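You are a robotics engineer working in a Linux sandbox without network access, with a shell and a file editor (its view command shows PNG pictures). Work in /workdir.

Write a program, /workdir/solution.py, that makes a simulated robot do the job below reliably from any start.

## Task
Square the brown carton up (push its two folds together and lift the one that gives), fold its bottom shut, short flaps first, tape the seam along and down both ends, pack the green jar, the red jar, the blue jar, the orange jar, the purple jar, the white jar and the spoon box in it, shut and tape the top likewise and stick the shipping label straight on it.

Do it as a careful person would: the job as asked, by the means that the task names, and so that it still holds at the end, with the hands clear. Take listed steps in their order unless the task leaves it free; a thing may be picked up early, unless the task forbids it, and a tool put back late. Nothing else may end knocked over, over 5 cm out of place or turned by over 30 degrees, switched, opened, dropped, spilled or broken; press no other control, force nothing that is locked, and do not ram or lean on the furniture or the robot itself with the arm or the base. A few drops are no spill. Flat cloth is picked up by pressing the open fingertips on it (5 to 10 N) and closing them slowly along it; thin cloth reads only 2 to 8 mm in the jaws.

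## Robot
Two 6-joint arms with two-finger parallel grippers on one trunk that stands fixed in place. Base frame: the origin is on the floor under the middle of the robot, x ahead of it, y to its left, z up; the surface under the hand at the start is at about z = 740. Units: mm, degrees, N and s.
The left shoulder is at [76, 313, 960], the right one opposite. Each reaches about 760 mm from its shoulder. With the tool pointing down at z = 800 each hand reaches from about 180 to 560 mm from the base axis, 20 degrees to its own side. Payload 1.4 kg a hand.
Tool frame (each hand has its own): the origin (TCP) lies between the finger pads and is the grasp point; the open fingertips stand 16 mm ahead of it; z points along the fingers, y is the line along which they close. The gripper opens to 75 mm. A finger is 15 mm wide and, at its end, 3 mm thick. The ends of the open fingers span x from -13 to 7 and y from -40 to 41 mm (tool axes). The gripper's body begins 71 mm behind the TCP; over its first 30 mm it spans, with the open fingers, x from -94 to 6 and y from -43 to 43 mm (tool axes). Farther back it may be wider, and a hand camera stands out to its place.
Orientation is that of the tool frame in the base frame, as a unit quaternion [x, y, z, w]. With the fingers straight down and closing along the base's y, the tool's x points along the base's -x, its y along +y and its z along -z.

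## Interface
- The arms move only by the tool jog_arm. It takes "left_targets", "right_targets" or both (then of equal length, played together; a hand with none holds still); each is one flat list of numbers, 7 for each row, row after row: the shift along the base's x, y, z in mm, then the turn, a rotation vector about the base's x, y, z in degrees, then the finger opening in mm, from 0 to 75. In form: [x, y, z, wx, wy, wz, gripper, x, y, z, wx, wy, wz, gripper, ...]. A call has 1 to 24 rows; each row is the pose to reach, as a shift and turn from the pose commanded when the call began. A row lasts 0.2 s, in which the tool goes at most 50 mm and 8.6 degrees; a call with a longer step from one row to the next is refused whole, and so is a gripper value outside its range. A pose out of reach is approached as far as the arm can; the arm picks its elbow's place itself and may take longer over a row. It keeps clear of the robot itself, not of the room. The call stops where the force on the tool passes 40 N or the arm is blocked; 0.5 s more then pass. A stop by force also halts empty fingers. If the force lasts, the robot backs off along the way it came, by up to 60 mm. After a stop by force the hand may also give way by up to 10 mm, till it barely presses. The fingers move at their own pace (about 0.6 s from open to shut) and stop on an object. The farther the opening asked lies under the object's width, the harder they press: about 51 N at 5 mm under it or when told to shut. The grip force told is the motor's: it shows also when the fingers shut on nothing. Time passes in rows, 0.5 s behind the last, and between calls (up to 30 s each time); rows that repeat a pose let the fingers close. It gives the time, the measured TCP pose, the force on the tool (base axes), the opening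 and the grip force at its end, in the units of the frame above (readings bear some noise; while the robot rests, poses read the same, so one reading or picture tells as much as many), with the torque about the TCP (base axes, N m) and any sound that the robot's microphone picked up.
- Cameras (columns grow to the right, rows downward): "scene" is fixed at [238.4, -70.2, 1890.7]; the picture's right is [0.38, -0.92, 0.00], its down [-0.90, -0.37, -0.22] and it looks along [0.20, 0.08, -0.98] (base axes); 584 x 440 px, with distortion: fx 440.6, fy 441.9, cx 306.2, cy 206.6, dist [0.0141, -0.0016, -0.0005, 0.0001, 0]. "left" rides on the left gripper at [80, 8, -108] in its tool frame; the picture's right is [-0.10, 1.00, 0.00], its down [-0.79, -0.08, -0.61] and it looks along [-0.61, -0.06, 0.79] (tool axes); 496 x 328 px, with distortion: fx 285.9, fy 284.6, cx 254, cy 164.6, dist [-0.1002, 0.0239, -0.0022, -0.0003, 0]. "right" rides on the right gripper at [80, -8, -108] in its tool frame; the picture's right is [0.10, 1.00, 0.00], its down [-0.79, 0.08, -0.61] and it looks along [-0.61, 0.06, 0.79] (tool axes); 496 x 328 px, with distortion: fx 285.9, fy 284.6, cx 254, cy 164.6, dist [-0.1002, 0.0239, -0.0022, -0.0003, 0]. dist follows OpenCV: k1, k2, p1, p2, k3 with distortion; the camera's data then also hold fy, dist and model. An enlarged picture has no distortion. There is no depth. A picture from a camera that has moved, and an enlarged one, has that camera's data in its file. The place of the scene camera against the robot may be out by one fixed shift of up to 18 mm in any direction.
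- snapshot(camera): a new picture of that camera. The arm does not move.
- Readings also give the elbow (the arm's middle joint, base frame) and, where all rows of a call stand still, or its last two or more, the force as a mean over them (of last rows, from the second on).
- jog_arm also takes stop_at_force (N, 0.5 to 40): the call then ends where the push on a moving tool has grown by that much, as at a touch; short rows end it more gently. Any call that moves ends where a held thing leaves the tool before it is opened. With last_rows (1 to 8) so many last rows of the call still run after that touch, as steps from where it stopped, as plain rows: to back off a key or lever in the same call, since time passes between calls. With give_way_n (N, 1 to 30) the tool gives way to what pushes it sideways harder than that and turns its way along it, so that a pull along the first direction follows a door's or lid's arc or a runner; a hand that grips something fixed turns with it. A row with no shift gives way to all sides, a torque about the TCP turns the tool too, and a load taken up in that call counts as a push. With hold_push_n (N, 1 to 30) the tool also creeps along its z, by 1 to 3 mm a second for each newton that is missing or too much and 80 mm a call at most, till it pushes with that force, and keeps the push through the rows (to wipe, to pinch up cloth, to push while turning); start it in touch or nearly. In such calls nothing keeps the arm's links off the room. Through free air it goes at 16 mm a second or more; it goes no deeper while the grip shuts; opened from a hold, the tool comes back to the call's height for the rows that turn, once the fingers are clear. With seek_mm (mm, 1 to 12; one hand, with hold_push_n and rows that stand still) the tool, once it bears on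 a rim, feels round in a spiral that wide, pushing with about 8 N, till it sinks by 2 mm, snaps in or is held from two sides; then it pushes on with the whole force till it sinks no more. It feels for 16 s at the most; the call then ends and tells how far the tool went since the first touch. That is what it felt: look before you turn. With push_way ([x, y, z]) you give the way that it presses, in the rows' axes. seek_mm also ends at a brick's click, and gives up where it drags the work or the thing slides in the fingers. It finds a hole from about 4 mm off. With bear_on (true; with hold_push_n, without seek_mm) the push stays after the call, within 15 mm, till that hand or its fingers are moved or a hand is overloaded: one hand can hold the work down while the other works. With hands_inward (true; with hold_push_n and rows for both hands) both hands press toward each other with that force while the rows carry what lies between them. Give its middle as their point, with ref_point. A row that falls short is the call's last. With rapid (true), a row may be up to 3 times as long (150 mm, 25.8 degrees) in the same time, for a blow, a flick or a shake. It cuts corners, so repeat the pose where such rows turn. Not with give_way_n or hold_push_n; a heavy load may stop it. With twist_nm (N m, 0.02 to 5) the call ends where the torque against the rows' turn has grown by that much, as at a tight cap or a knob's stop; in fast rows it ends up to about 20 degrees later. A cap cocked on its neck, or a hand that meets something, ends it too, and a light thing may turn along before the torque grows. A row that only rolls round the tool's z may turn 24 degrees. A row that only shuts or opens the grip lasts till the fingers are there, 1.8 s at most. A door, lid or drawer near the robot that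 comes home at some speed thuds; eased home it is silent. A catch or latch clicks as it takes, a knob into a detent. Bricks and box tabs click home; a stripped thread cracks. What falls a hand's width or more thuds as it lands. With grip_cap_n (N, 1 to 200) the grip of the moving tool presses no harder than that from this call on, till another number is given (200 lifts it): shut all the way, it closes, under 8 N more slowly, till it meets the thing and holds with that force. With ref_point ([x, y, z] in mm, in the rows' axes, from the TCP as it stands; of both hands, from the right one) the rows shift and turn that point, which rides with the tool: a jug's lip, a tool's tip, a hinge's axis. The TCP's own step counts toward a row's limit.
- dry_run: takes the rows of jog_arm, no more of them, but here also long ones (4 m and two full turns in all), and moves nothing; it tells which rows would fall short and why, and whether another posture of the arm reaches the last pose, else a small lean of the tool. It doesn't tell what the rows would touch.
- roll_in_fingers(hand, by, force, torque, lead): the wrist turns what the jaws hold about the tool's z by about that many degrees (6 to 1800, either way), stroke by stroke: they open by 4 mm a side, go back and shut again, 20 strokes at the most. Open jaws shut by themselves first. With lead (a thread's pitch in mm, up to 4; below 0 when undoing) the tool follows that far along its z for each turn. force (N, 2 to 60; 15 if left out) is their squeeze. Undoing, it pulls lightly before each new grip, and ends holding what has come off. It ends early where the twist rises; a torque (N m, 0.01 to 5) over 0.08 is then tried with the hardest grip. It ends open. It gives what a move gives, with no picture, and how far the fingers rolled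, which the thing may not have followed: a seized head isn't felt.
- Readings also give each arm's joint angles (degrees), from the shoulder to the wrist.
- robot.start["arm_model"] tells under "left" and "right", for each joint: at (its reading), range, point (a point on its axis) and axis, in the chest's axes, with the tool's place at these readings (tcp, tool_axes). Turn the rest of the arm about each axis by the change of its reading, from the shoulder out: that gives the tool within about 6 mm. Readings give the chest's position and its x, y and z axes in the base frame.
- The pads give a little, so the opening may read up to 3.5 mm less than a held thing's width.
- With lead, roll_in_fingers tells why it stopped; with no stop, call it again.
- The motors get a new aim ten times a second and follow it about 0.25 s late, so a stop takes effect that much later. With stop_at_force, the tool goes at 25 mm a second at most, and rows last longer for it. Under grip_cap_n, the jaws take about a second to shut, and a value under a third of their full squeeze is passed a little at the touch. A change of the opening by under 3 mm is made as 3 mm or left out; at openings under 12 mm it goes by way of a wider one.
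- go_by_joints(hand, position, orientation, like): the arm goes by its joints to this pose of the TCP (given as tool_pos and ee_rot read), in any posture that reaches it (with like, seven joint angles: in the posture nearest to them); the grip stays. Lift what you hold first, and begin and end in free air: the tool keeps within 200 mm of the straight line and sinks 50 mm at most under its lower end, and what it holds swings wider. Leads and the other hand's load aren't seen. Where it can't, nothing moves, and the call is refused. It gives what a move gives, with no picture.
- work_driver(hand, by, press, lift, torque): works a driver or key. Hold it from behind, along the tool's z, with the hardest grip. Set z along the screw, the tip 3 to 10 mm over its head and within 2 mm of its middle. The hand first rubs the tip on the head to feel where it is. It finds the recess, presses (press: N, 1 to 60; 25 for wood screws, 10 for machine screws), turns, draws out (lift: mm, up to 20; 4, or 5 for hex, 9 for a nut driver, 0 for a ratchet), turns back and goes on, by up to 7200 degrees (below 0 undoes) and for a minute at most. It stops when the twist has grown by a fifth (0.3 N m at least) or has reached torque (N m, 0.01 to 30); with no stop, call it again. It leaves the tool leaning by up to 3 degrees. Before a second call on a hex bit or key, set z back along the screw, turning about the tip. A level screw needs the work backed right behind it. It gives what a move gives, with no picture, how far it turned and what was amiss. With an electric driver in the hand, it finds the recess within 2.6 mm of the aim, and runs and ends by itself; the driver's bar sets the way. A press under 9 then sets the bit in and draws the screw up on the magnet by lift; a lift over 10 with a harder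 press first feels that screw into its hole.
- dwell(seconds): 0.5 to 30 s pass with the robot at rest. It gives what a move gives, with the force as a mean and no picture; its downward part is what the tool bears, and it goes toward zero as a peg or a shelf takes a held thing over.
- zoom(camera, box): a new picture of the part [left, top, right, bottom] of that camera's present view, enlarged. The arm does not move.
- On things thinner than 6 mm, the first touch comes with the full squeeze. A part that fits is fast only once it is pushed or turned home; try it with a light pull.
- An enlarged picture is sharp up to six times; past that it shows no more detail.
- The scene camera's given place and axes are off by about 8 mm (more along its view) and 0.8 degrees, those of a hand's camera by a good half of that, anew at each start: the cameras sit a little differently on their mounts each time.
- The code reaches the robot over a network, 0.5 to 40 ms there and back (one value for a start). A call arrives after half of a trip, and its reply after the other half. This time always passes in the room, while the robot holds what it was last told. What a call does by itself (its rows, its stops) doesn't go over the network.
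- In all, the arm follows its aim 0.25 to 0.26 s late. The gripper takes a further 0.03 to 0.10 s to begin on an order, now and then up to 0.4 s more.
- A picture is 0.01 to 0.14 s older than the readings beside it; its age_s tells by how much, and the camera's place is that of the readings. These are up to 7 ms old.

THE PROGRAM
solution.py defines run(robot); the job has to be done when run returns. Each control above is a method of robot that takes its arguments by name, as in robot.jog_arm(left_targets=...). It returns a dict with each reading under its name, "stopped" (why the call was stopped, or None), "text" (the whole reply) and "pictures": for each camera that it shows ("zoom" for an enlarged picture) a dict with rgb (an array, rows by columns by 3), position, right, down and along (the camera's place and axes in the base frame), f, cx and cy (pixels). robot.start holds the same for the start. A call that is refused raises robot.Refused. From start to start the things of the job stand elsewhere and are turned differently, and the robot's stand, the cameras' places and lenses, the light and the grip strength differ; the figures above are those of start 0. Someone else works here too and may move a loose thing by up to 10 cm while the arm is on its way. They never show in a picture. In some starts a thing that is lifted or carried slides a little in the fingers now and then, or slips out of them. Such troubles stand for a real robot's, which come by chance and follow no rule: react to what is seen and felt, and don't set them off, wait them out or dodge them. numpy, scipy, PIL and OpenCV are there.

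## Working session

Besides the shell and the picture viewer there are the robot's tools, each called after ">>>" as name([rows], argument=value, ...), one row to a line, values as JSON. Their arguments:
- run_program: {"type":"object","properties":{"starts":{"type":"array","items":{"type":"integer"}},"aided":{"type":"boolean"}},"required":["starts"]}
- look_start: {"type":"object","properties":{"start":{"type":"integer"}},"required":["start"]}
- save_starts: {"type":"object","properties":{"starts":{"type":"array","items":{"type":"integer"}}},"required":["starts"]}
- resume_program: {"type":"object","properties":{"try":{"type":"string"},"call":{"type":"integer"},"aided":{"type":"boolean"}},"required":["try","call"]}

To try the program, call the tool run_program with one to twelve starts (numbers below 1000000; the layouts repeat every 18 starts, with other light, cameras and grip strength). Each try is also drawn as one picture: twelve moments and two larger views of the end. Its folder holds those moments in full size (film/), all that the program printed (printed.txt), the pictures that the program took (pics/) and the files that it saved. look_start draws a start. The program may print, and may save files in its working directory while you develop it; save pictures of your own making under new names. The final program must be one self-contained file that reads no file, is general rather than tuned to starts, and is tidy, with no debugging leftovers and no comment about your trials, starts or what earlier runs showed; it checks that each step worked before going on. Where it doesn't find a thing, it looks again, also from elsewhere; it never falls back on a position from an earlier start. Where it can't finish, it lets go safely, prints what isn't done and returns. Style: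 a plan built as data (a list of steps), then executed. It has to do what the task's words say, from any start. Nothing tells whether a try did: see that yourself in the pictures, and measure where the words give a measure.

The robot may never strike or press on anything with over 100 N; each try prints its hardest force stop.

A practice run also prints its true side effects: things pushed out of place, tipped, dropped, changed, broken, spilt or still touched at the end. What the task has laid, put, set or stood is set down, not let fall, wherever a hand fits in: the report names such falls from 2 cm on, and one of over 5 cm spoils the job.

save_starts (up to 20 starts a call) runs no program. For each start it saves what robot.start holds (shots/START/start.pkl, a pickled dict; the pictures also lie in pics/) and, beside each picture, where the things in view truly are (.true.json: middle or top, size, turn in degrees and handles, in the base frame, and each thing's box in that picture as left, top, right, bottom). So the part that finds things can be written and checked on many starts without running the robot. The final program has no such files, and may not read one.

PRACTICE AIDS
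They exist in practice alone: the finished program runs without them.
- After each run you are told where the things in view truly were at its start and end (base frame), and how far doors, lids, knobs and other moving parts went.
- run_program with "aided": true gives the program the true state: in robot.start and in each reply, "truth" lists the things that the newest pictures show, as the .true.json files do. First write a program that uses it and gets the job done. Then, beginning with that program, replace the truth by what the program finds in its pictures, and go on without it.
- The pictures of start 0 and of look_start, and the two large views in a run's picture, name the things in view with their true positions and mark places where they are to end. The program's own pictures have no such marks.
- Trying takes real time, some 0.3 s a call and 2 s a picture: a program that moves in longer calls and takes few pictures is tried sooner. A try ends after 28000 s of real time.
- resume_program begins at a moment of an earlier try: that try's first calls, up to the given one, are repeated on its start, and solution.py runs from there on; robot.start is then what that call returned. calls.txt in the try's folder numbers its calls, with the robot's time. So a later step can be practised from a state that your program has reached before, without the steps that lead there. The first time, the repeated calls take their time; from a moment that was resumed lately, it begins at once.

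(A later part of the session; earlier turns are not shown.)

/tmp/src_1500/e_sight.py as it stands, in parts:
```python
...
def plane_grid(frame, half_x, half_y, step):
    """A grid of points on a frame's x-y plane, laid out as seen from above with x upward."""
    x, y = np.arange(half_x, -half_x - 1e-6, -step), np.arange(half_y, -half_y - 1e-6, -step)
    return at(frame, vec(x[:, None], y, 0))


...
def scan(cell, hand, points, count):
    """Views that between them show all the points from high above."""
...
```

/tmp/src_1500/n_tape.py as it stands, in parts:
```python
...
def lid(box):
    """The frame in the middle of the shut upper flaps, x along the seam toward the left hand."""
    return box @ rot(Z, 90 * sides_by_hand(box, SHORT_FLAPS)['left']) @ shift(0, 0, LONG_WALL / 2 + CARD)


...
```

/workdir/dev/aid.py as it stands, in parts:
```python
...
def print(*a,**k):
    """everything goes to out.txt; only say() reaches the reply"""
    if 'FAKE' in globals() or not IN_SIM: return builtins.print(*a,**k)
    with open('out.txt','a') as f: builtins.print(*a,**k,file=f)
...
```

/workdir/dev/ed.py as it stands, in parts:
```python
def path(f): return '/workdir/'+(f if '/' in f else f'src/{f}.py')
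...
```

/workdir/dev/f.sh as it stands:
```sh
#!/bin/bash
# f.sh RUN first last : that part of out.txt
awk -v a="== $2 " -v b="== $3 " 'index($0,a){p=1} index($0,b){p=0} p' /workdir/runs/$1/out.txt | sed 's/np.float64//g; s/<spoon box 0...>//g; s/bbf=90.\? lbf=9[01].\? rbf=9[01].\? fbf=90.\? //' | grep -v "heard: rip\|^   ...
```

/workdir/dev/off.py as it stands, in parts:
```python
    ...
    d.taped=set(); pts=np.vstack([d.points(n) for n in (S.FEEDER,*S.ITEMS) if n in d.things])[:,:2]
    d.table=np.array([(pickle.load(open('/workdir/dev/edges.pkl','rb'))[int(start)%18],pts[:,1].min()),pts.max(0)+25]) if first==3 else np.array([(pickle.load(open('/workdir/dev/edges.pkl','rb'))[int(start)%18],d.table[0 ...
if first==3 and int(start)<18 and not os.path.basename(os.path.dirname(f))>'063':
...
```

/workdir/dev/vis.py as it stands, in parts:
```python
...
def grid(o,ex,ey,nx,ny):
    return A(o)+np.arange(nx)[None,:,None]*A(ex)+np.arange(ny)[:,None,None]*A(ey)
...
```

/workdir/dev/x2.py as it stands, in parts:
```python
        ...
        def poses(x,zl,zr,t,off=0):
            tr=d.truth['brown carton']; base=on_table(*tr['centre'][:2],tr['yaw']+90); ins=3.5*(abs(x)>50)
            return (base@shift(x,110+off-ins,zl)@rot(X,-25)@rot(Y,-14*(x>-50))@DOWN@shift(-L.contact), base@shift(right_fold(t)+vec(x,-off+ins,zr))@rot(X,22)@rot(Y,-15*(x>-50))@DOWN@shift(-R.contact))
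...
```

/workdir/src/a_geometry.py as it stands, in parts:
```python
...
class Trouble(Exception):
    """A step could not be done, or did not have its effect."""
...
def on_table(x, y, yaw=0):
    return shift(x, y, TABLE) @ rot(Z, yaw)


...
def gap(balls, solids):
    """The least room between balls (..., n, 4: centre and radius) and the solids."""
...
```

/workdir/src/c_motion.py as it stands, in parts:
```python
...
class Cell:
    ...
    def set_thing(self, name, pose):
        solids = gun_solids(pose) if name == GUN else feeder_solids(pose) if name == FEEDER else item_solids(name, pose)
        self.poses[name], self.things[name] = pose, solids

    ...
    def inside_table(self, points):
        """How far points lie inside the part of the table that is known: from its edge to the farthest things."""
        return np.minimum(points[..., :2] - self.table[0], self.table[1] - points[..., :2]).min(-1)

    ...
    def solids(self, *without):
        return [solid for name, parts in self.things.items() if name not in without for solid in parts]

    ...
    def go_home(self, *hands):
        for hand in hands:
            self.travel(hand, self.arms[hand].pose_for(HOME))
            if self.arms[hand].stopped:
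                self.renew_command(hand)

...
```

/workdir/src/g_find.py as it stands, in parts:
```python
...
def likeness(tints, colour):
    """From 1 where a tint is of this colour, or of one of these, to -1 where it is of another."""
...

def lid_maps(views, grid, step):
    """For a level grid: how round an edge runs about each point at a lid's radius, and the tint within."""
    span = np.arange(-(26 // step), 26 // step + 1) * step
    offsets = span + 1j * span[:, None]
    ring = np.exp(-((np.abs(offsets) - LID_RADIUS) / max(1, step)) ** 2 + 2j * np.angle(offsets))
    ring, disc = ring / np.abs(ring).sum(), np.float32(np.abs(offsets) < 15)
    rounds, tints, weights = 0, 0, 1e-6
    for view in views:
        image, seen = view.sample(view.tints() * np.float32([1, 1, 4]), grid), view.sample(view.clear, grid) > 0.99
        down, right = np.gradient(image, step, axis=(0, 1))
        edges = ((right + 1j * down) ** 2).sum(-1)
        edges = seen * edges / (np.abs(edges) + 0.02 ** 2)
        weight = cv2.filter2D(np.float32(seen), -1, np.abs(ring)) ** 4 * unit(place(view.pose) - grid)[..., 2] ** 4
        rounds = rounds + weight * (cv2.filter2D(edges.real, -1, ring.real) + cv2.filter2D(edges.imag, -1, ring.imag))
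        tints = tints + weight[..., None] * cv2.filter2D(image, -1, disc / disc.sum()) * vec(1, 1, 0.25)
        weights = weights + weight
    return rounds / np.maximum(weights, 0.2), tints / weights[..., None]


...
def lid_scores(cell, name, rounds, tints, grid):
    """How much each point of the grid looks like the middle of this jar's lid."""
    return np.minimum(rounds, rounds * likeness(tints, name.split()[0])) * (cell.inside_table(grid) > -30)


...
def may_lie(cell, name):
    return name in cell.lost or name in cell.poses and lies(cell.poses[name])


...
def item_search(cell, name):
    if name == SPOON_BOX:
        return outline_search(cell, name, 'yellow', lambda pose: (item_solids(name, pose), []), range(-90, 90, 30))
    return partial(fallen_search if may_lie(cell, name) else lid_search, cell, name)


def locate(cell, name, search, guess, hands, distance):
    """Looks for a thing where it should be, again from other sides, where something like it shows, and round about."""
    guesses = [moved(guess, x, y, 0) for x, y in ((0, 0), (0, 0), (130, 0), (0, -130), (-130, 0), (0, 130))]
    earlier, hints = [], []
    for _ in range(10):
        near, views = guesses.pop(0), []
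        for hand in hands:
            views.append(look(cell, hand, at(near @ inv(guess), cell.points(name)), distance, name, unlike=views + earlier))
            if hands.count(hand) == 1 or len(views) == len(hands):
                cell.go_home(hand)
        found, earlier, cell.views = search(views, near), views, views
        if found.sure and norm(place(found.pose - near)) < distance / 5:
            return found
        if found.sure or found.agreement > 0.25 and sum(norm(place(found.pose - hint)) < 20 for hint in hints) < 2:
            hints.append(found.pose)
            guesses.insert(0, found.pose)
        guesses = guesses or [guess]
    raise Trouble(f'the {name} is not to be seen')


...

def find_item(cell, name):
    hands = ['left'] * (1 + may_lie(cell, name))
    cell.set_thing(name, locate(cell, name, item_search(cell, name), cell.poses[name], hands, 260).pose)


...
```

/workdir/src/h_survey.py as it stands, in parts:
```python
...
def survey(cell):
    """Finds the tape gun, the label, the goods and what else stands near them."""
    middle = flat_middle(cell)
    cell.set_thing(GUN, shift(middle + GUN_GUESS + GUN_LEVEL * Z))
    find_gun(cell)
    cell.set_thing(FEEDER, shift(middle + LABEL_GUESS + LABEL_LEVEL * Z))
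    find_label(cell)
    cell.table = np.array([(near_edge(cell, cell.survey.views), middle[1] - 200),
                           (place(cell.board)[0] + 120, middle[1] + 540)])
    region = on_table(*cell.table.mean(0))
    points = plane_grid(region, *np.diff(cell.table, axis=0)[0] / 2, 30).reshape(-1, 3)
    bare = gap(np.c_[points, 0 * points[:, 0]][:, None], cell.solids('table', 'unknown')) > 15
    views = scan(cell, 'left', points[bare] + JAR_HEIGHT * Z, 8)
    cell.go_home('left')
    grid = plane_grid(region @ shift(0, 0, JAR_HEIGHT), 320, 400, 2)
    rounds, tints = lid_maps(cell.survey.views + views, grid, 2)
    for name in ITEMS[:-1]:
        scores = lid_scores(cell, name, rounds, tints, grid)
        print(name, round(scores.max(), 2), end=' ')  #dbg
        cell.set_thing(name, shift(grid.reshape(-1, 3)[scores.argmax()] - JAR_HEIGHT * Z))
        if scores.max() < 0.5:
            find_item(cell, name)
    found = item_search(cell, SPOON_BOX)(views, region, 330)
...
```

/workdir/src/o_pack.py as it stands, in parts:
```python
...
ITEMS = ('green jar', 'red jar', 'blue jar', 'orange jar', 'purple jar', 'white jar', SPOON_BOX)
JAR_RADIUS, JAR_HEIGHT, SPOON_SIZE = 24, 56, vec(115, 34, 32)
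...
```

```bash
cd /workdir; cat > /tmp/e.py <<'EOF'
import sys; sys.path.insert(0,'/workdir/dev'); from ed import *
sub('g_find','''def lid_maps(views, grid, step):
    """For a level grid: how round an edge runs about each point at a lid's radius, and the tint within."""''',
'''def lid_maps(views, grid, step):
    """For a level grid: how round an edge runs about each point at a lid's radius, and the tint within.

    Of many views several have to show it, since one alone may be fooled by a glare.
    """''')
sub('g_find','return rounds / np.maximum(weights, 0.2), tints','return rounds / np.maximum(weights, 0.2 if len(views) < 5 else 1.2), tints')
sub('g_find','''    """How much each point of the grid looks like the middle of this jar's lid."""
    return np.minimum(rounds, rounds * likeness(tints, name.split()[0])) * (cell.inside_table(grid) > -30)
''','''    """How much each point of the grid looks like the middle of this jar's lid; a white one stands out less."""
    colour, on_top = name.split()[0], (cell.inside_table(grid) > -30) & (grid[..., 0] > cell.table[0, 0] + 10)
    return np.minimum(rounds, rounds * likeness(tints, colour)) * on_top * (1.3 if colour == 'white' else 1)
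''')
sub('g_find','''def find_item(cell, name):
    hands = ['left'] * (1 + may_lie(cell, name))
    cell.set_thing(name, locate(cell, name, item_search(cell, name), cell.poses[name], hands, 260).pose)
''','''def scan_goods(cell):
    """Views of all the table where the goods may be, and the middle of that part."""
    low, high = np.maximum(cell.table[0], cell.table[1] - 740), cell.table[1]
    region = on_table(*(low + high) / 2)
    points = plane_grid(region, *(high - low) / 2, 30).reshape(-1, 3)
    bare = gap(np.c_[points, 0 * points[:, 0]][:, None], cell.solids('table', 'unknown', *ITEMS)) > 15
    views = scan(cell, 'left', points[bare] + JAR_HEIGHT * Z, 8)
    cell.go_home('left')
    return views, region


def find_item(cell, name):
    search, hands = item_search(cell, name), ['left'] * (1 + may_lie(cell, name))
    try:
        cell.set_thing(name, locate(cell, name, search, cell.poses[name], hands, 260).pose)
    except NotSeen:
        cell.set_thing(name, search(*scan_goods(cell), 380).pose)
        cell.set_thing(name, locate(cell, name, search, cell.poses[name], hands, 260).pose)
''')
sub('g_find',"raise Trouble(f'the {name} is not to be seen')","raise NotSeen(f'the {name} is not to be seen')")
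sub('h_survey','''    region = on_table(*cell.table.mean(0))
    points = plane_grid(region, *np.diff(cell.table, axis=0)[0] / 2, 30).reshape(-1, 3)
    bare = gap(np.c_[points, 0 * points[:, 0]][:, None], cell.solids('table', 'unknown')) > 15
    views = scan(cell, 'left', points[bare] + JAR_HEIGHT * Z, 8)
    cell.go_home('left')
''','''    views, region = scan_goods(cell)
''')
EOF
python3 /tmp/e.py; grep -n "class NoRoom" -B6 -A6 src/*.py; cat dev/st.py | head -80; W=200 dev/f.sh 069_start87 6 7 | cut -c1-200 | head -190
```

```text
src/a_geometry.py-19-
src/a_geometry.py-20-
src/a_geometry.py-21-class Trouble(Exception):
src/a_geometry.py-22-    """A step could not be done, or did not have its effect."""
src/a_geometry.py-23-
src/a_geometry.py-24-
src/a_geometry.py:25:class NoRoom(Trouble):
src/a_geometry.py-26-    """No way was found for a move, so it was not begun."""
src/a_geometry.py-27-
src/a_geometry.py-28-
src/a_geometry.py-29-def expect(holds, otherwise, kind=Trouble):
src/a_geometry.py-30-    if not holds:
src/a_geometry.py-31-        raise kind(otherwise)
"""load(start,step) -> offline cell; draw(cells) -> pics/m.png"""
import sys,glob,pickle,time; sys.path.insert(0,'/workdir')
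from solution import *
import solution as S
def load(s,k,run=None):
    f=glob.glob(f'/workdir/runs/{run}_start{s}/state_{k}.pkl')[0] if run else f'/tmp/off{s}/state_{k}.pkl'
    d=object.__new__(Dev); d.__dict__.update(unplain(pickle.load(open(f,'rb')))); d.log=[]; d.name=f'{s}@{k}'; return d
def px(p): return np.int32(np.stack([(620-p[...,1])/2.6,(900-p[...,0])/2.6],-1))
def plot(d,marks=(),boxes=()):
    im=np.full((320,470,3),255,'uint8'); cv2.rectangle(im,tuple(px(d.table[0]).tolist()),tuple(px(d.table[1]).tolist()),(225,225,225),-1)
    col={'carton':(60,120,170),GUN:(0,0,220),FEEDER:(90,70,60),'board':(200,200,160),'clutter':(220,170,120),'robot':(120,120,120),'green jar':(0,160,0),'red jar':(0,0,200),'blue jar':(220,80,0),'orange jar':(0,140,255),'purple jar':(160,0,130),'white jar':(170,170,170),SPOON_BOX:(0,210,230)}
    for n,ss in d.things.items():
        for s in ss:
            if n in col:
                c=corners(s); c=c[c[:,2]>700] if n=='board' else c
                cv2.polylines(im,[cv2.convexHull(px(c))],True,col[n],1+(n in ITEMS))
    for b in BASE.values(): cv2.circle(im,tuple(px(b).tolist()),4,(0,0,0),-1)
    for B in boxes: cv2.polylines(im,[cv2.convexHull(px(carried(B,box_outline(45,45))))],True,(0,160,0),1)
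    for p,yaw,c in marks:
        a=px(np.asarray(p,float)); b=px(np.asarray(p,float)[:2]+12*vec(cos(yaw),sin(yaw))); cv2.line(im,tuple(a.tolist()),tuple(b.tolist()),c,1)
    cv2.putText(im,d.name,(5,20),0,0.6,(0,0,0),2); return im
def draw(ims,cols=3):
    ims=list(ims)+[np.full_like(ims[0],255)]*(-len(ims)%cols)
    cv2.imwrite('/workdir/pics/m.png',np.vstack([np.hstack(ims[i:i+cols]) for i in range(0,len(ims),cols)]))
def survey_of(s):
    st,O=pickle.load(open(f'/tmp/sv/{s}.pkl','rb')); d=object.__new__(Dev); d.__dict__.update(unplain(st)); V=[]
    for o in O:
        v=object.__new__(HandView if 'hand' in o else View); v.__dict__.update(unplain(o)); v.clear=np.float32(v.clear); V.append(v)
    return d,V
def surveyed(): return sorted((int(f.split('/')[-1][:-4]) for f in glob.glob('/tmp/sv/*.pkl')),key=lambda s:s%18)
== 6 tape the bottom [call 352 t=607 real 729 cpu 91 mem 284]
stand -inf 1.45
carry [460 -120 860] [130] {'left': 0, 'right': 2} [(2.23), (2.16)]
strayed 0 [357] carried |L p[388 -34 910] e[0 -3 7] F[ 11.5 -14.   -4.8] w0 |R p[532 -206 901] e[-4 2 -4] F[-6.   6.1  2.8] w0
     lw=88 rw=88 bbf=48? lbf=90 rbf=90 fbf=48? [394 -170 879] y-49 t90
[359] carried |L p[388 -34 895] e[0 -4 9] F[ 16.  -20.   -9.3] w0 |R p[533 -205 887] e[-3 2 -1] F[-5.3  7.4  0.8] w0
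     lw=88 rw=88 bbf=48? lbf=90 rbf=90 fbf=48? [395 -170 864] y-49 t90
<box 0.60 skew 0>seen [90 46 88 44]   box [458 -119 860] [130] err [-1 0 0] yaw -0.8     lw=88? rw=88 bbf=48 lbf=89 rbf=90 fbf=48 [395 -170 861] y-49 t90
stand 1.68 1.95
carry [460 -80 860] [146] {'left': 3, 'right': 1} [(2.16), (2.23)]
strayed 0 [377] carried |L p[497 -18 904] e[-10 -4 -2] F[-4.4 -8.   0.4] w0 |R p[416 -145 904] e[1 1 2] F[3.5 6.  0.3] w0
     lw=88? rw=88? bbf=48 lbf=89 rbf=90? fbf=48 [411 -146 879] y-32 t90
[379] carried |L p[497 -18 887] e[-9 -4 -1] F[-4.4 -7.8  0.6] w0 |R p[416 -146 887] e[2 0 3] F[ 4.3  7.7 -0.1] w0
     lw=88? rw=88? bbf=48 lbf=89 rbf=90? fbf=48 [411 -146 862] y-32 t90
<box 0.64 skew 3>seen [88 48 87 48]   box [460 -80 860] [147] err [2 0 0] yaw 0.5     lw=87? rw=87? bbf=48? lbf=89 rbf=90 fbf=48 [411 -145 861] y-33 t90
<tape gun 0.98><tape gun 0.97>gun check True [-1 -1 0]
[407] held lifted [-2 2 0][-2 2 1] w 21.8
tape [(1.93), (1.87)]
strayed 0 [417] borne |L p[379 -27 901] e[-8 8 -7] F[  1.2  -1.  -17.2] w42
[418] ['stopped in row 5 (right hand): the held thing left the tool; the commanded pose is now the measured one']
tape the bottom: stopped in row 5 (right hand): the held thing left the tool; the commanded pose is now the measured one
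     lw=87 rw=87? bbf=83 lbf=90 rbf=90? fbf=82 [413 -147 861] y-33 t90
renewed right [ 1.2  0.4 -0.2] [ 0.2 -0.2 -0.1] [ 0.7  0.6 -0.3] [ 0.2 -0.2 -0.1]
<box 0.42 skew 0><box 0.55 skew 1>seen [84 53 85 48]   box [464 -86 860] [146] err [0 0 0] yaw -1.5     lw=87? rw=87? bbf=53 lbf=90 rbf=90 fbf=53 [416 -151 861] y-32 t90
<tape gun 0.94><tape gun 0.98>gun check True [2 -1 0]
[448] held lifted [-0 1 -3][0 1 -4] w 21.8
tape [(1.93), (1.86)]
strayed 0 [459] borne |L p[398 -45 914] e[5 -7 12] F[  2.8  -2.4 -23.7] w42
[463] held at start [0 -2 -2][1 -3 -2] w 21.8
[465] 2 roller [-47 13 -44] e [105] axis [-3 100 3] F [ 2.5 -1.7 -1.9] L [  5.5   0.1 -10.8] gun [-1 0 0][0 0 -0] box err [78 1 0] yaw -2.5 t 90
[467] 2 roller [-54 14 -47] e [104] axis [-4 100 3] F [ 2.2 -0.1 -0.4] L [  4.5   0.1 -12. ] gun [0 1 -1][1 1 -1] box err [70 1 0] yaw -2.5 t 90
[469] 7 roller [-69 5 14] e [96] axis [-3 100 1] F [-0.1 -0.3 -0.5] L [  0.6   0.2 -18.4] gun [1 -0 -1][1 -1 -1] box err [70 1 0] yaw -2.5 t 90
behind -0.8 tape the bottom: the tape did not stick
     lw=87? rw=87? bbf=85 lbf=90 rbf=90 fbf=82 [299 -74 861] y-31 t90
[477] held carried [-1 2 -2][-0 1 -3] w 21.8
[479] down |R p[397 -564 754] e[1 1 4] F[ 1.2  0.7 -3.6] w22
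<box 0.34 skew 2><box 0.57 skew 2>seen [89 52 88 52]   box [359 -20 860] [150] err [3 2 1] yaw 0.5     lw=88? rw=88 bbf=53 lbf=90? rbf=90 fbf=53 [313 -88 861] y-30 t90
stand -inf 1.92
carry [460 -80 860] [146] {'left': 3, 'right': 1} [(2.21), (2.23)]
strayed 0 [496] carried |L p[506 -58 950] e[-1 -44 45] F[ -5.3  57.7 -33.9] w0 |R p[423 -143 909] e[8 3 6] F[-0.3 -0.4  0. ] w0
     lw=88? rw=90 bbf=53 lbf=89? rbf=90 fbf=53 [326 -86 861] y-29 t90
[498] carried |L p[506 -57 931] e[-1 -43 44] F[ -5.2  55.2 -34.2] w0 |R p[423 -142 894] e[8 4 9] F[ 0.2 -0.6  0.3] w0
     lw=88? rw=90 bbf=53 lbf=89? rbf=90 fbf=53 [326 -86 861] y-29 t90
<box 0.67 skew 0><box 0.58 skew -2>seen [96 52 94 52]   box [367 -18 860] [151] err [-1 -0 0] yaw -0.0     lw=90? rw=90? bbf=53 lbf=89 rbf=90 fbf=53 [326 -86 861] y-29 t90
stand -inf 1.9
carry [460 -80 860] [146] {'left': 3, 'right': 1} [(2.21), (2.23)]
strayed 0 [524] carried |L p[505 -58 950] e[-2 -43 44] F[ -5.4  57.1 -34.5] w0 |R p[424 -143 909] e[9 3 6] F[-0.3 -0.3  0. ] w0
     lw=92? rw=90? bbf=53 lbf=89 rbf=90 fbf=53 [338 -85 861] y-30 t90
[526] carried |L p[507 -59 934] e[0 -44 46] F[ -4.7  54.8 -34.4] w0 |R p[424 -142 893] e[9 4 9] F[ 0.3 -0.7  0.4] w0
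     lw=92? rw=90? bbf=56 lbf=89 rbf=90 fbf=53 [338 -85 861] y-30 t90
<box 0.66 skew 2><box 0.59 skew 0>seen [91 52 90 52]   box [383 -18 860] [149] err [0 0 0] yaw -1.0     lw=87? rw=87? bbf=53 lbf=89 rbf=90 fbf=53 [338 -85 861] y-30 t90
stand -inf 1.66
carry [460 -80 860] [146] {'left': 3, 'right': 1} [(2.21), (2.23)]
strayed 0 [552] carried |L p[509 -58 949] e[2 -44 43] F[ -5.   57.4 -35.6] w0 |R p[426 -142 914] e[10 4 11] F[-0.7 -0.8  0.3] w0
     lw=87? rw=87? bbf=54 lbf=89 rbf=90 fbf=53 [350 -88 861] y-31 t90
[554] carried |L p[508 -58 935] e[1 -44 48] F[ -4.6  54.6 -36.6] w0 |R p[426 -142 897] e[11 5 13] F[-0.1 -0.3  0.1] w0
     lw=87? rw=87? bbf=62 lbf=89 rbf=90 fbf=53 [347 -91 861] y-34 t90
<box 0.67 skew 2><box 0.61 skew 1>seen [89 51 89 52]   box [396 -28 860] [145] err [0 -0 0] yaw -1.0     lw=87 rw=87? bbf=53 lbf=89 rbf=90 fbf=53 [347 -91 861] y-34 t90
<tape gun 0.98><tape gun 0.98>gun check True [0 -1 0]
[590] held lifted [-0 1 -0][0 1 -0] w 21.8
tape [(1.93), (1.85)]
strayed 0 [601] borne |L p[343 7 914] e[5 -6 12] F[  6.5  -5.3 -29.2] w42
[605] held at start [2 -2 1][2 -2 1] w 21.8
[607] 2 roller [-54 15 -47] e [104] axis [-5 100 4] F [ 2.7 -2.  -2.6] L [ -1.2   0.2 -17.6] gun [1 -0 2][1 1 2] box err [74 -1 0] yaw -0.0 t 90
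[609] 2 roller [-71 12 -51] e [101] axis [-4 100 3] F [ 2.8  0.2 -0.2] L [ -1.    0.2 -17.5] gun [1 1 2][2 2 2] box err [56 -2 1] yaw -0.0 t 90
[611] 7 roller [-73 5 15] e [95] axis [-3 100 1] F [-0.1  0.2 -0.6] L [ -0.9  -0.1 -20. ] gun [2 -0 1][2 -1 2] box err [57 -3 1] yaw -0.0 t 90
behind -1.9 tape the bottom: the tape did not stick
     lw=87? rw=87? bbf=84 lbf=90 rbf=90 fbf=81 [251 -20 861] y-35 t90
[619] held carried [-1 1 0][0 1 0] w 21.8
[621] down |R p[398 -561 752] e[1 1 2] F[ 0.2 -0.  -1.6] w22
<box 0.33 skew 1><box 0.59 skew 2>seen [90 54 90 48]   box [317 33 860] [145] err [6 0 1] yaw -0.0     lw=88 rw=88? bbf=53 lbf=90 rbf=90? fbf=53? [263 -28 861] y-35 t90
stand -inf 1.48
carry [460 -80 860] [146] {'left': 3, 'right': 1} [(2.2), (2.2)]
strayed 0 [639] carried |L p[506 -58 951] e[-0 -44 46] F[-10.8  54.1 -26.3] w0 |R p[425 -141 914] e[11 6 11] F[-0.3 -0.2  0.3] w0
     lw=88? rw=91 bbf=53 lbf=89? rbf=90 fbf=53 [287 -33 861] y-31 t90
[641] carried |L p[505 -58 934] e[-2 -44 47] F[-10.6  53.3 -25.9] w0 |R p[424 -140 897] e[10 7 11] F[-0.6 -1.9  0.8] w0
     lw=88? rw=91 bbf=53 lbf=89? rbf=90 fbf=53 [287 -33 861] y-31 t90
<box 0.65 skew 0><box 0.61 skew -2>seen [92 52 92 52]   box [332 34 860] [148] err [-2 1 1] yaw -1.0     lw=91 rw=91? bbf=53 lbf=89 rbf=90? fbf=53 [287 -33 861] y-31 t90
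stand -inf 1.44
carry [460 -80 860] [146] {'left': 3, 'right': 1} [(2.2), (2.21)]
strayed 0 [667] carried |L p[506 -59 950] e[-1 -44 45] F[-10.8  55.4 -25.8] w0 |R p[427 -139 914] e[13 7 11] F[-0.4 -1.3  0.7] w0
     lw=91? rw=90 bbf=53 lbf=89? rbf=90 fbf=53 [306 -37 861] y-28 t90
[669] carried |L p[507 -59 933] e[-0 -45 46] F[-10.4  53.5 -25.5] w0 |R p[427 -138 897] e[12 8 12] F[-0.1 -1.7  0.8] w0
     lw=91? rw=90 bbf=53 lbf=89? rbf=90 fbf=53 [306 -37 861] y-28 t90
<box 0.60 skew 1><box 0.58 skew 2>seen [88 51 90 54]   box [348 30 860] [152] err [1 -1 1] yaw -0.5     lw=90 rw=90? bbf=53 lbf=89 rbf=90? fbf=53 [306 -37 861] y-28 t90
stand -inf 1.28
carry [460 -80 860] [146] {'left': 3, 'right': 1} [(2.2), (2.22)]
strayed 0 [695] carried |L p[507 -59 953] e[0 -45 48] F[-10.6  54.2 -25.1] w0 |R p[423 -142 910] e[8 5 8] F[-0.7 -3.4  1.2] w0
     lw=90? rw=88 bbf=53 lbf=89? rbf=89 fbf=53 [316 -43 861] y-29 t90
[697] carried |L p[507 -60 935] e[-0 -45 48] F[-10.5  54.2 -24.7] w0 |R p[424 -142 891] e[9 5 6] F[-0.7 -4.6  1.7] w0
     lw=90? rw=88 bbf=53 lbf=89? rbf=89 fbf=53 [316 -43 861] y-29 t90
<box 0.62 skew 2><box 0.60 skew 0>seen [90 51 92 52]   box [359 24 860] [150] err [0 -0 0] yaw -0.5     lw=88 rw=88? bbf=53 lbf=89 rbf=89? fbf=53 [316 -43 861] y-29 t90
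stand -inf 1.15
carry [460 -80 860] [146] {'left': 3, 'right': 1} [(2.2), (2.22)]
strayed 0 [723] carried |L p[509 -59 952] e[2 -44 47] F[-10.5  52.9 -24.6] w0 |R p[424 -142 910] e[9 4 8] F[-0.3 -2.4  1. ] w0
     lw=91? rw=88? bbf=53 lbf=89 rbf=89 fbf=53 [327 -50 861] y-31 t90
[725] carried |L p[508 -59 934] e[1 -45 47] F[-10.2  52.7 -24.5] w0 |R p[424 -141 894] e[9 5 9] F[-1.  -3.9  1.2] w0
     lw=91? rw=88? bbf=53 lbf=89 rbf=89 fbf=53 [327 -50 861] y-31 t90
<box 0.63 skew 2>[739] ['left hand out of reach, approached as far as the arm can: row 19 (row 19: joint 4 at its end (1 is at the shoulder); short by 16.0 mm and 8.0 degrees)']
tape the bottom: an arm fell short of its aim
     lw=87 rw=87? bbf=53 lbf=89 rbf=89 fbf=53 [327 -50 861] y-31 t90
renewed left [-0.5 -1.  -1.3] [ 0.1  0.3 -0.3] [-0.4 -0.1 -0.8] [ 0.1  0.2 -0.2]
<box 0.64 skew 3><box 0.57 skew 3>seen [95 51 91 53]   box [376 16 860] [148] err [3 1 0] yaw -0.8     lw=87 rw=87? bbf=53 lbf=89 rbf=89? fbf=53 [327 -50 861] y-31 t90
stand -inf 1.26
carry [460 -80 860] [146] {'left': 3, 'right': 1} [(2.2), (2.22)]
strayed 0 [766] carried |L p[500 -19 907] e[-7 -5 2] F[-4.4 -7.   0.4] w0 |R p[419 -146 907] e[4 0 4] F[ 6.2 10.  -0.4] w0
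     lw=87? rw=87? bbf=53 lbf=89 rbf=89 fbf=53 [411 -145 883] y-33 t91
[768] carried |L p[499 -19 890] e[-7 -4 3] F[-4.4 -7.4  0.3] w0 |R p[418 -146 888] e[3 0 3] F[ 6.9 11.4 -0.7] w0
     lw=87? rw=87? bbf=53 lbf=89 rbf=89 fbf=53 [410 -145 864] y-33 t90
<box 0.59 skew 3>seen [88 52 88 54]   box [458 -80 860] [146] err [2 0 0] yaw -0.3     lw=87? rw=87 bbf=53? lbf=89 rbf=89 fbf=53 [408 -143 861] y-34 t90
<tape gun 0.98><tape gun 0.98>gun check True [0 -1 0]
[796] held lifted [-3 1 -3][-3 1 -2] w 21.8
tape [(1.93), (1.87)]
strayed 0 [804] borne |L p[379 -24 900] e[-9 8 -9] F[  1.2  -0.8 -16.6] w42
[808] held at start [0 -3 2][0 -3 -12] w 21.8
[810] 2 roller [-119 0 -51] e [93] axis [0 100 0] F [ 6.8 -2.1 -2.8] L [ -7.4   0.2 -18.6] gun [-0 2 5][-1 4 -9] box err [2 1 0] yaw -0.3 t 90
[812] 7 roller [-67 4 13] e [96] axis [-2 100 1] F [ 0.  -0.5 -0.7] L [ -4.    0.2 -18.1] gun [1 -1 3][1 -1 -10] box err [2 1 0] yaw -0.3 t 90
behind -0.4 tape the bottom: the tape did not stick
     lw=87 rw=87? bbf=90 lbf=90 rbf=89? fbf=90 [408 -144 861] y-34 t90
[820] held carried [0 1 1][-1 1 -12] w 21.8
[822] down |R p[410 -552 763] e[11 7 13] F[-1.8 -1.3 -6.7] w22
<box 0.49 skew 1><box 0.60 skew 1>seen [88 50 87 50]   box [467 -80 860] [130] err [3 1 0] yaw 1.7     lw=89? rw=89 bbf=53? lbf=89? rbf=90 fbf=51 [400 -129 861] y-52 t90
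stand -inf 1.95
carry [460 -80 860] [146] {'left': 3, 'right': 1} [(2.15), (2.22)]
strayed 0 [839] carried |L p[500 -17 904] e[-7 -3 -1] F[-4.7 -7.2  1. ] w0 |R p[417 -143 905] e[2 3 2] F[3.3 2.  1.7] w0
     lw=89? rw=89? bbf=53 lbf=89 rbf=90 fbf=51 [410 -143 878] y-33 t90
[841] carried |L p[500 -19 888] e[-7 -5 1] F[-5.  -6.2  1.4] w0 |R p[417 -145 887] e[2 1 3] F[4.9 7.2 0.2] w0
     lw=89? rw=89? bbf=53 lbf=89 rbf=90 fbf=51 [410 -144 861] y-33 t90
<box 0.56 skew 2>seen [72 50 89 52]   box [460 -82 860] [146] err [3 -1 0] yaw -0.0     lw=87? rw=87 bbf=53? lbf=89 rbf=90 fbf=51 [410 -144 861] y-34 t90
<tape gun 0.98><tape gun 0.98>gun check True [0 -1 0]
[869] held lifted [-2 1 -3][-2 0 -5] w 21.8
tape [(1.93), (1.87)]
strayed 0 [875] borne |L p[381 -25 901] e[-9 8 -8] F[  1.6  -1.2 -17.2] w42
[879] held at start [-2 -2 -3][-1 -4 -4] w 21.8
[881] 2 roller [-118 1 -50] e [93] axis [-1 100 0] F [6.2 0.4 1.2] L [ -5.9   0.2 -16.4] gun [-2 2 -0][-3 4 -0] box err [3 1 0] yaw -0.0 t 90
[883] 7 roller [-66 4 15] e [96] axis [-2 100 1] F [-0.2  0.1 -0.8] L [ -2.8   0.2 -16.7] gun [-2 -1 -1][-1 -1 -2] box err [3 1 0] yaw -0.0 t 90
[885] 10 roller [11 7 8] e [91] axis [-1 100 2] F [ 0.4  0.9 -5.1] L [ -1.8   0.3 -16.3] gun [-3 -1 -2][-3 -1 -2] box err [2 0 0] yaw -0.0 t 90
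[889] 12 roller [78 -2 8] e [56] axis [-1 100 0] F [-1.1 -1.9 -9.4] L [-0.6 -0.4 -3.5] gun [-3 0 -2][-3 0 -3] box err [3 -1 0] yaw -0.0 t 90
[904] borne |L p[471 -22 907] e[0 -0 2] F[ -0.   -0.  -13.3] w0
[906] 16 roller [135 -1 -17] e [43] axis [-0 100 1] F [-0.5 -0.6 -0.9] L [  0.6  -0.4 -13. ] gun [-2 -3 -2][-2 -3 -2] box err [3 -1 0] yaw -0.0 t 90
[908] 18 roller [117 6 -46] e [39] axis [3 100 0] F [-9.2 -2.5 -4.7] L [  2.3  -2.1 -14.1] gun [-6 -4 -2][-5 -5 -3] box err [2 -1 0] yaw -0.0 t 90
[909] ['heard: snap']
[910] 19 roller [124 -1 -46] e [64] axis [2 100 -1] F [-5.2 -3.4 -6. ] L [  0.1  -1.4 -15. ] gun [-3 -5 -3][-2 -6 -2] box err [2 -3 0] yaw -0.0 t 90
[912] 20 roller [160 -5 -35] e [66] axis [-0 100 -2] F [-0.9 -1.6 -3.1] L [  0.7  -2.6 -13. ] gun [-1 -3 -3][-1 -4 -3] box err [2 -3 0] yaw -1.0 t 90
[916] 21 roller [164 -6 26] e [66] axis [-0 100 -2] F [-0.2 -0.3 -1.6] L [0.4 0.1 1.4] gun [-1 -3 -3][-1 -3 -3] box err [2 -3 0] yaw -1.0 t 90
[920] held carried [-1 1 -5][0 0 -0] w 21.8
[922] down |R p[416 -556 753] e[2 2 3] F[-0.5 -0.1 -1.1] w22
<box 0.54 skew 2>seen [90 90 90 90]   box [462 -80 860] [146] err [3 -1 0] yaw -1.0     lw=88? rw=88? [412 -143 861] y-33 t90
tape shows [100. 100.]
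```

```bash
cd /workdir; grep -n "def held_rep" -A22 dev/aid.py; grep -n "def tape_rep" -A20 dev/aid.py; grep -n "stop_at_force" src/*.py; grep -h -B3 -A1 "did not stick\|did not go down" runs/06[5-9]_*/out.txt | cut -c1-190 | grep -v "^--" | grep -v "lw=" | head -60
```

```text
83:def held_rep(d,hand,tag):
84-    d.tag=tag; take_view(d,hand); d.tag=''; print(f'[{d.n}] held',tag,held_error(d,hand),'w',d.arms[hand].width)
85-def pack_rep(d):
86-    F=inv(d.gauge@floor(d.box)); print('   packed',' '.join(f"{n[0]}{I(at(F,d.truth[n]['centre']))}t{d.truth[n]['tilt']}{'' if n in d.fresh else '?'}" for n in d.packed),'seen',*[I(place(p)[:2]) for p in d.packed.values()])
87-def label_rep(d,tag,size=260):
88-    d.zoom_at(at(lid(d.box),(0,0,20)),size); t=d.truth['shipping label']; print(tag,I(at(inv(lid(d.box)),t['centre'])),round(wrap(t['yaw']-90-heading(d.box),180)),t['tilt'],t['foot_top_z'],'' if t['name'] in d.fresh else 'STALE'); d.ang()
89-
90-_take_view=take_view; _overview=overview
91-def keep_view(cell,v):
92-    if not IN_SIM: return v
93-    o=dict(v.__dict__,n=cell.n,truth={k:cell.truth[k] for k in cell.fresh},tag=getattr(cell,'tag',''),arms={h:dict(pose=a.pose,width=a.width,load=a.load,errors=a.errors) for h,a in cell.arms.items()})
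94-    o['clear']=cv2.imencode('.png',np.uint8(o['clear']*255))[1]; o['rgb']=cv2.imencode('.png',np.ascontiguousarray(o['rgb']))[1]
95-    o['cell']={k:getattr(cell,k,None) for k in('things','box','upper','lower','sleeve','opened','poses','gauge','table','packed')}
96-    with open('views.pkl','ab') as f: pickle.dump([plain(o)],f)
97-    return v
98-def take_view(cell,hand,pose=None): return keep_view(cell,_take_view(cell,hand,pose))
99-def overview(cell): return keep_view(cell,_overview(cell))
100-def load_views(f):
101-    V=[]; f=open(f,'rb'); O=[]
102-    while f.peek(1): O+=pickle.load(f)
103-    for o in O:
104-        v=object.__new__(HandView if 'hand' in o else View); v.__dict__.update(unplain(o)); v.clear=np.float32(cv2.imdecode(v.clear,-1)/255); v.rgb=cv2.imdecode(v.rgb,-1); V.append(v)
105-        if hasattr(v,'distortion'):
72:def tape_rep(d,seam,tag,pic=230):
73-    R=d.arms['right']; L=d.arms['left']; p=at(inv(seam)@R.pose,R.contact); Gn=inv(seam)@R.pose@inv(TAPE_GRASP)
74-    if pic: d.zoom_at(at(R.pose,R.contact),pic)
75-    else: d.snap('scene')
76-    g=d.truth['red tape gun']; t=d.truth['brown carton']
77-    print(f'[{d.n}]',tag,'roller',I(p),'e',I(atan2(-Gn[2,0],-Gn[0,0])),'axis',I(100*Gn[:3,2]),'F',along(inv(seam),R.push()),'L',along(inv(seam),L.push()),'gun',held_error(d,'right'),'box',box_error(d),'t',t['tilt'])
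78-def held_error(d,hand):
79-    a=d.arms[hand]; n={GUN:'red tape gun',LABEL:'shipping label'}.get(a.load.name,a.load.name); t=d.truth[n]; G=inv(d.gauge@a.pose@inv(a.load.grasp))
80-    if a.load.name==GUN: o=I(at(G,t['handles'][0]))+I(at(G,t['centre'])-(92.7,17.8,0))
81-    else: o=I(at(G,t['centre']))+f" t{t['tilt']}"
82-    return o+('' if n in d.fresh else '?')
83-def held_rep(d,hand,tag):
84-    d.tag=tag; take_view(d,hand); d.tag=''; print(f'[{d.n}] held',tag,held_error(d,hand),'w',d.arms[hand].width)
85-def pack_rep(d):
86-    F=inv(d.gauge@floor(d.box)); print('   packed',' '.join(f"{n[0]}{I(at(F,d.truth[n]['centre']))}t{d.truth[n]['tilt']}{'' if n in d.fresh else '?'}" for n in d.packed),'seen',*[I(place(p)[:2]) for p in d.packed.values()])
87-def label_rep(d,tag,size=260):
88-    d.zoom_at(at(lid(d.box),(0,0,20)),size); t=d.truth['shipping label']; print(tag,I(at(inv(lid(d.box)),t['centre'])),round(wrap(t['yaw']-90-heading(d.box),180)),t['tilt'],t['foot_top_z'],'' if t['name'] in d.fresh else 'STALE'); d.ang()
89-
90-_take_view=take_view; _overview=overview
91-def keep_view(cell,v):
92-    if not IN_SIM: return v
src/c_motion.py:151:    def move(self, speed=30, hold=0, stop_at_force=None, grip_cap_n=None, **ways):
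src/c_motion.py:172:        return self.play(rows + rows[-1:] * hold, stop_at_force=stop_at_force, grip_cap_n=grip_cap_n)
src/c_motion.py:201:                if 'stop_at_force' in options and not re.search('limit|left the tool', str(reply['stopped'])):
src/h_survey.py:156:    expect(not cell.move(speed=5, hold=1, stop_at_force=22, **{hand: Aim(near)}), 'something is in the way')
src/l_handle.py:32:    cell.move(speed=5, hold=1, stop_at_force=22, **{hand: map(Aim, way[high:])})
[569] 19 roller [107 4 -43] e [62] axis [3 100 -0] F [-1.8 -0.3 -1.9] L [  1.8  -2.  -13.5] gun [-0 -6 -4][0 -5 -0] box err [-27 -9 0] yaw -2.8 t 90
[571] 20 roller [163 -4 -38] e [66] axis [-0 100 -1] F [-0.5 -0.5 -1.5] L [  1.5  -2.4 -11.8] gun [1 -3 -4][1 -2 -0] box err [-27 -8 0] yaw -2.8 t 90
[575] 21 roller [166 -5 25] e [66] axis [-0 100 -2] F [-0.3 -0.2 -1.2] L [0.9 0.8 3.9] gun [1 -3 -4][2 -3 -1] box err [-28 0 0] yaw -2.8 t 90
tape the bottom: the tape did not go down the far end
   at expect:31 < tape:2392 < tape_seam:2974 < attempt:3104 [575]
[533] held at start [3 -2 2][3 -3 -10] w 21.8
[535] 2 roller [-116 1 -51] e [94] axis [-1 100 0] F [ 6.2 -0.4 -0.9] L [ -7.5   0.3 -20. ] gun [2 4 4][1 6 -8] box err [2 2 0] yaw 0.7 t 90
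[537] 7 roller [-71 5 15] e [95] axis [-3 100 1] F [-0.  -0.4 -0.9] L [ -3.1   0.4 -17.4] gun [3 -0 2][3 -1 -10] box err [2 2 0] yaw 0.7 t 90
behind -1.5 tape the bottom: the tape did not stick
   at expect:31 < tape:2366 < tape_seam:2974 < attempt:3104 [537]
[465] 2 roller [-47 13 -44] e [105] axis [-3 100 3] F [ 2.5 -1.7 -1.9] L [  5.5   0.1 -10.8] gun [-1 0 0][0 0 -0] box err [78 1 0] yaw -2.5 t 90
[467] 2 roller [-54 14 -47] e [104] axis [-4 100 3] F [ 2.2 -0.1 -0.4] L [  4.5   0.1 -12. ] gun [0 1 -1][1 1 -1] box err [70 1 0] yaw -2.5 t 90
[469] 7 roller [-69 5 14] e [96] axis [-3 100 1] F [-0.1 -0.3 -0.5] L [  0.6   0.2 -18.4] gun [1 -0 -1][1 -1 -1] box err [70 1 0] yaw -2.5 t 90
behind -0.8 tape the bottom: the tape did not stick
   at expect:31 < tape:2366 < tape_seam:2974 < attempt:3104 [469]
[607] 2 roller [-54 15 -47] e [104] axis [-5 100 4] F [ 2.7 -2.  -2.6] L [ -1.2   0.2 -17.6] gun [1 -0 2][1 1 2] box err [74 -1 0] yaw -0.0 t 90
[609] 2 roller [-71 12 -51] e [101] axis [-4 100 3] F [ 2.8  0.2 -0.2] L [ -1.    0.2 -17.5] gun [1 1 2][2 2 2] box err [56 -2 1] yaw -0.0 t 90
[611] 7 roller [-73 5 15] e [95] axis [-3 100 1] F [-0.1  0.2 -0.6] L [ -0.9  -0.1 -20. ] gun [2 -0 1][2 -1 2] box err [57 -3 1] yaw -0.0 t 90
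behind -1.9 tape the bottom: the tape did not stick
   at expect:31 < tape:2366 < tape_seam:2974 < attempt:3104 [611]
[808] held at start [0 -3 2][0 -3 -12] w 21.8
[810] 2 roller [-119 0 -51] e [93] axis [0 100 0] F [ 6.8 -2.1 -2.8] L [ -7.4   0.2 -18.6] gun [-0 2 5][-1 4 -9] box err [2 1 0] yaw -0.3 t 90
[812] 7 roller [-67 4 13] e [96] axis [-2 100 1] F [ 0.  -0.5 -0.7] L [ -4.    0.2 -18.1] gun [1 -1 3][1 -1 -10] box err [2 1 0] yaw -0.3 t 90
behind -0.4 tape the bottom: the tape did not stick
   at expect:31 < tape:2366 < tape_seam:2974 < attempt:3104 [812]
```

```bash
cd /workdir; cat > /tmp/g.py <<'EOF'
import glob,re
for f in sorted(glob.glob('runs/06[3-9]_start*/out.txt')):
    seq=[]
    for l in open(f):
        if l.startswith('== '): 
            if seq: print(f.split('/')[1],' '.join(seq)); seq=[]
        m=re.search(r'held (lifted|at start|carried) \[(\S+) (\S+) (\S+)\]\[(\S+) (\S+) (\S+)\]',l)
        if m:
            v=[int(x) for x in m.groups()[1:]]; seq.append({'lifted':'|L','at start':'S','carried':'C'}[m.group(1)]+str(v[5]-v[2]))
        m=re.search(r'\] (\d+) roller.*gun \[(\S+) (\S+) (\S+)\]\[(\S+) (\S+) (\S+)\]',l)
        if m:
            v=[int(x) for x in m.groups()[1:]]; seq.append(f'{v[5]-v[2]}')
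        if 'left the tool' in l and l.startswith('[') and 'right hand' in l: seq.append('OUT')
    if seq: print(f.split('/')[1],' '.join(seq))
EOF
python3 /tmp/g.py | cut -c1-200; ls runs | tail -30
```

```text
063_start19 |L-1 C-2
063_start19 |L-1 S0 0 0 0 -1 1 0 0 -2 0 0 0 C-1
063_start19 |L-1 S0 -1 -1 -1 -1 -1 -4 -1 -2 -2 C-2
063_start19 |L0 C1
063_start22 |L-1 C-1 |L-1 S-2 0 -1 -1 -1 -1 -1 0 1 1 C1
063_start27 |L-1 C-1 |L0 S0 1 1 0 0 1 0 0 1 1 C0
063_start27 |L0 S0 0 0 0 1 0 -1 0 1 1 C-1
063_start27 |L0 C0
063_start29 |L-1 C-2
063_start29 |L-1 S0 0 1 0 2 0 -1 -1 1 0 C0
063_start30 |L0 C0 |L-1 S1 0 1 0 0 0 0 -1 0 0 C1
063_start30 |L0 S-10 -9 -9 C-10 |L-1 S1 1 0 -1 0 0 -2 -1 1 -1 C-1
063_start30 |L1 C0
063_start31 |L1 C-1 |L-1 S1 0 1 -1 1 0 -2 0 0 1 C-6
063_start32 |L-1 C-1 |L0 S0 0 -1 -1 0 -1 -1 2 1 1 C1 |L0 C-1 |L0 C-1 |L-1
063_start33 |L-1 C-1
064_start20 |L-2 C-1 |L0 S1 2 1 0 0 0 0 1 2 1 C-5
064_start23 |L-1 C-1 |L0 S0 0 0 0 1 1 -1 0 2 0 C8
064_start24 |L0 C0 |L0 S-1 0 1 0 0 0 -2 0 0 1 C0
064_start24 |L0 S1 -1 1 0 0 0 -2 0 1 0 C-1
064_start24 |L-1 C0
064_start25 |L-1 C-2 |L-2 S2 2 2 1 2 1 0 1 2 2 C0
064_start25 |L-1 S2 2 3 3 3 1 0 1 2 2 C-1
064_start25 |L-1 C-1
064_start26 |L-1 C0 |L0 S0 0 1 0 0 0 -2 0 1 1 C-1
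064_start34 |L0 C-1 |L0 S1 0 1 0 0 -1 -1 -1 0 -1 C-1
064_start35 |L-1 C-1 |L0 S1 1 1 0 0 1 -1 1 2 2 C0
064_start36 |L-1 C0 |L-1 S0 -1 -1 -1 0 -1 -1 0 1 1 C0
064_start39 |L-1 C-2
064_start51 OUT |L0 C-1
064_start51 |L0 S1 1 0 0 0 0 -1 0 1 0 C-3
068_start54 |L0 C0 |L0 S0 0 -1 0 0 0 -1 -1 0 0 C-1
068_start56 |L0 C-1 |L-1 S1 0 0 0 -1 0 -2 0 1 0 C0
068_start56 |L-2 S1 0 1 0 1 -1 0 2 2 2 C0
068_start56 |L0 C0
068_start57 |L-1 C0 |L0 C-1
068_start59 |L0 C0 |L0 S0 0 1 0 1 1 0 0 0 1 C-1
068_start59 |L-1 S1 0 0 0 0 0 -1 -1 1 0 C-1
068_start59 |L1 C0
068_start61 |L1 C0 |L0 S1 0 2 1 1 0 -1 -1 0 1 C-1
068_start61 |L0 S0 1 1 0 0 0 0 0 1 1 C-1
068_start61 |L0 C-1
068_start62 |L-2 C0 |L-1 S1 0 0 0 -1 0 -2 0 1 0 C-2
068_start62 |L0 S0 1 0 -1 0 0 -2 0 -1 0 C-8
068_start62 |L0 C-2
068_start66 |L0 C-1 |L0 S1 1 0 1 0 0 -1 1 1 1 C0
068_start66 |L-1 S2 1 1 0 1 1 -1 0 1 1 C-1
068_start66 |L0 C-1
068_start69 |L0 C0
068_start69 |L0 S-1 0 1 -1 1 0 -2 0 0 2 C0
068_start70 |L-1 C0 |L0 S0 1 1 -1 0 0 0 -1 1 0 C-1
068_start71 |L-1 C0 |L-1 S0 0 0 -1 1 0 0 0 0 0 C-7
068_start71 |L0 C0 |L-1 S1 0 -1 -1 0 -1 -3 -1 0 0 C-1
068_start71 |L0 C-1
069_start73 |L0 C-1 |L0 C0
069_start73 |L-1 S1 1 1 1 1 2 1 0 4 4 3 C2 |L-1 S1 0 1 2 0 1 0 0 0 1 2 1 C-1
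069_start75 |L-1 C0 |L-6 S-12 -12 -12 C-13 |L-1 S-1 -1 -1 -2 -1 0 -2 -1 0 0 C-7
069_start75 |L0 S0 0 0 0 0 -2 -1 0 0 0 C0
069_start75 |L0 C-2
069_start76 |L-1 C0 |L0 S0 1 0 0 1 0 -1 0 1 1 C0
069_start76 |L0 S0 1 1 1 1 -1 -2 -1 1 1 C-1
069_start76 |L1 C0
069_start82 |L-1 C-1 |L0 S0 0 0 1 1 0 1 1 1 1 C1
069_start82 |L-1 S0 0 0 -1 -1 0 -1 -1 0 1 C-1
069_start82 |L-1 C-1
069_start83 |L0 C-1
069_start83 |L0 S1 1 1 -1 0 0 -1 0 1 1 C0
069_start87 |L-1 C-1
069_start87 |L1 OUT |L-1 S0 0 0 0 C-1 |L0 S0 0 0 1 C0 |L1 S-14 -14 -13 C-13 |L-2 S-1 0 -1 0 -1 0 -1 1 0 0 C5
069_start87 |L0 S-1 0 0 -1 0 C0 |L0 S1 1 0 -1 -1 C-10 |L0 S2 1 2 3 2 C-2 |L0 C-1 |L0 S0 0 0 0 0 C-2 |L0 S-1 0 0 0 0 C0 |L0 S-4 -3 -4 -4 -4 -3 -5 -4 -3 -3 C-4
069_start87 |L-1 C-1
069_start88 |L0 C-1 |L-1 S1 0 1 -1 0 1 -1 1 2 1 C0
069_start88 |L-1 S-1 0 0 -1 0 0 -1 0 0 0 C-1
069_start88 |L0 C-1
064_start25
064_start26
064_start34
064_start35
064_start36
064_start39
064_start51
065_start20
066_start20
067_start34
068_start54
068_start56
068_start57
068_start59
068_start61
068_start62
068_start66
068_start69
068_start70
068_start71
069_start72
069_start73
069_start75
069_start76
069_start81
069_start82
069_start83
069_start86
069_start87
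069_start88
```

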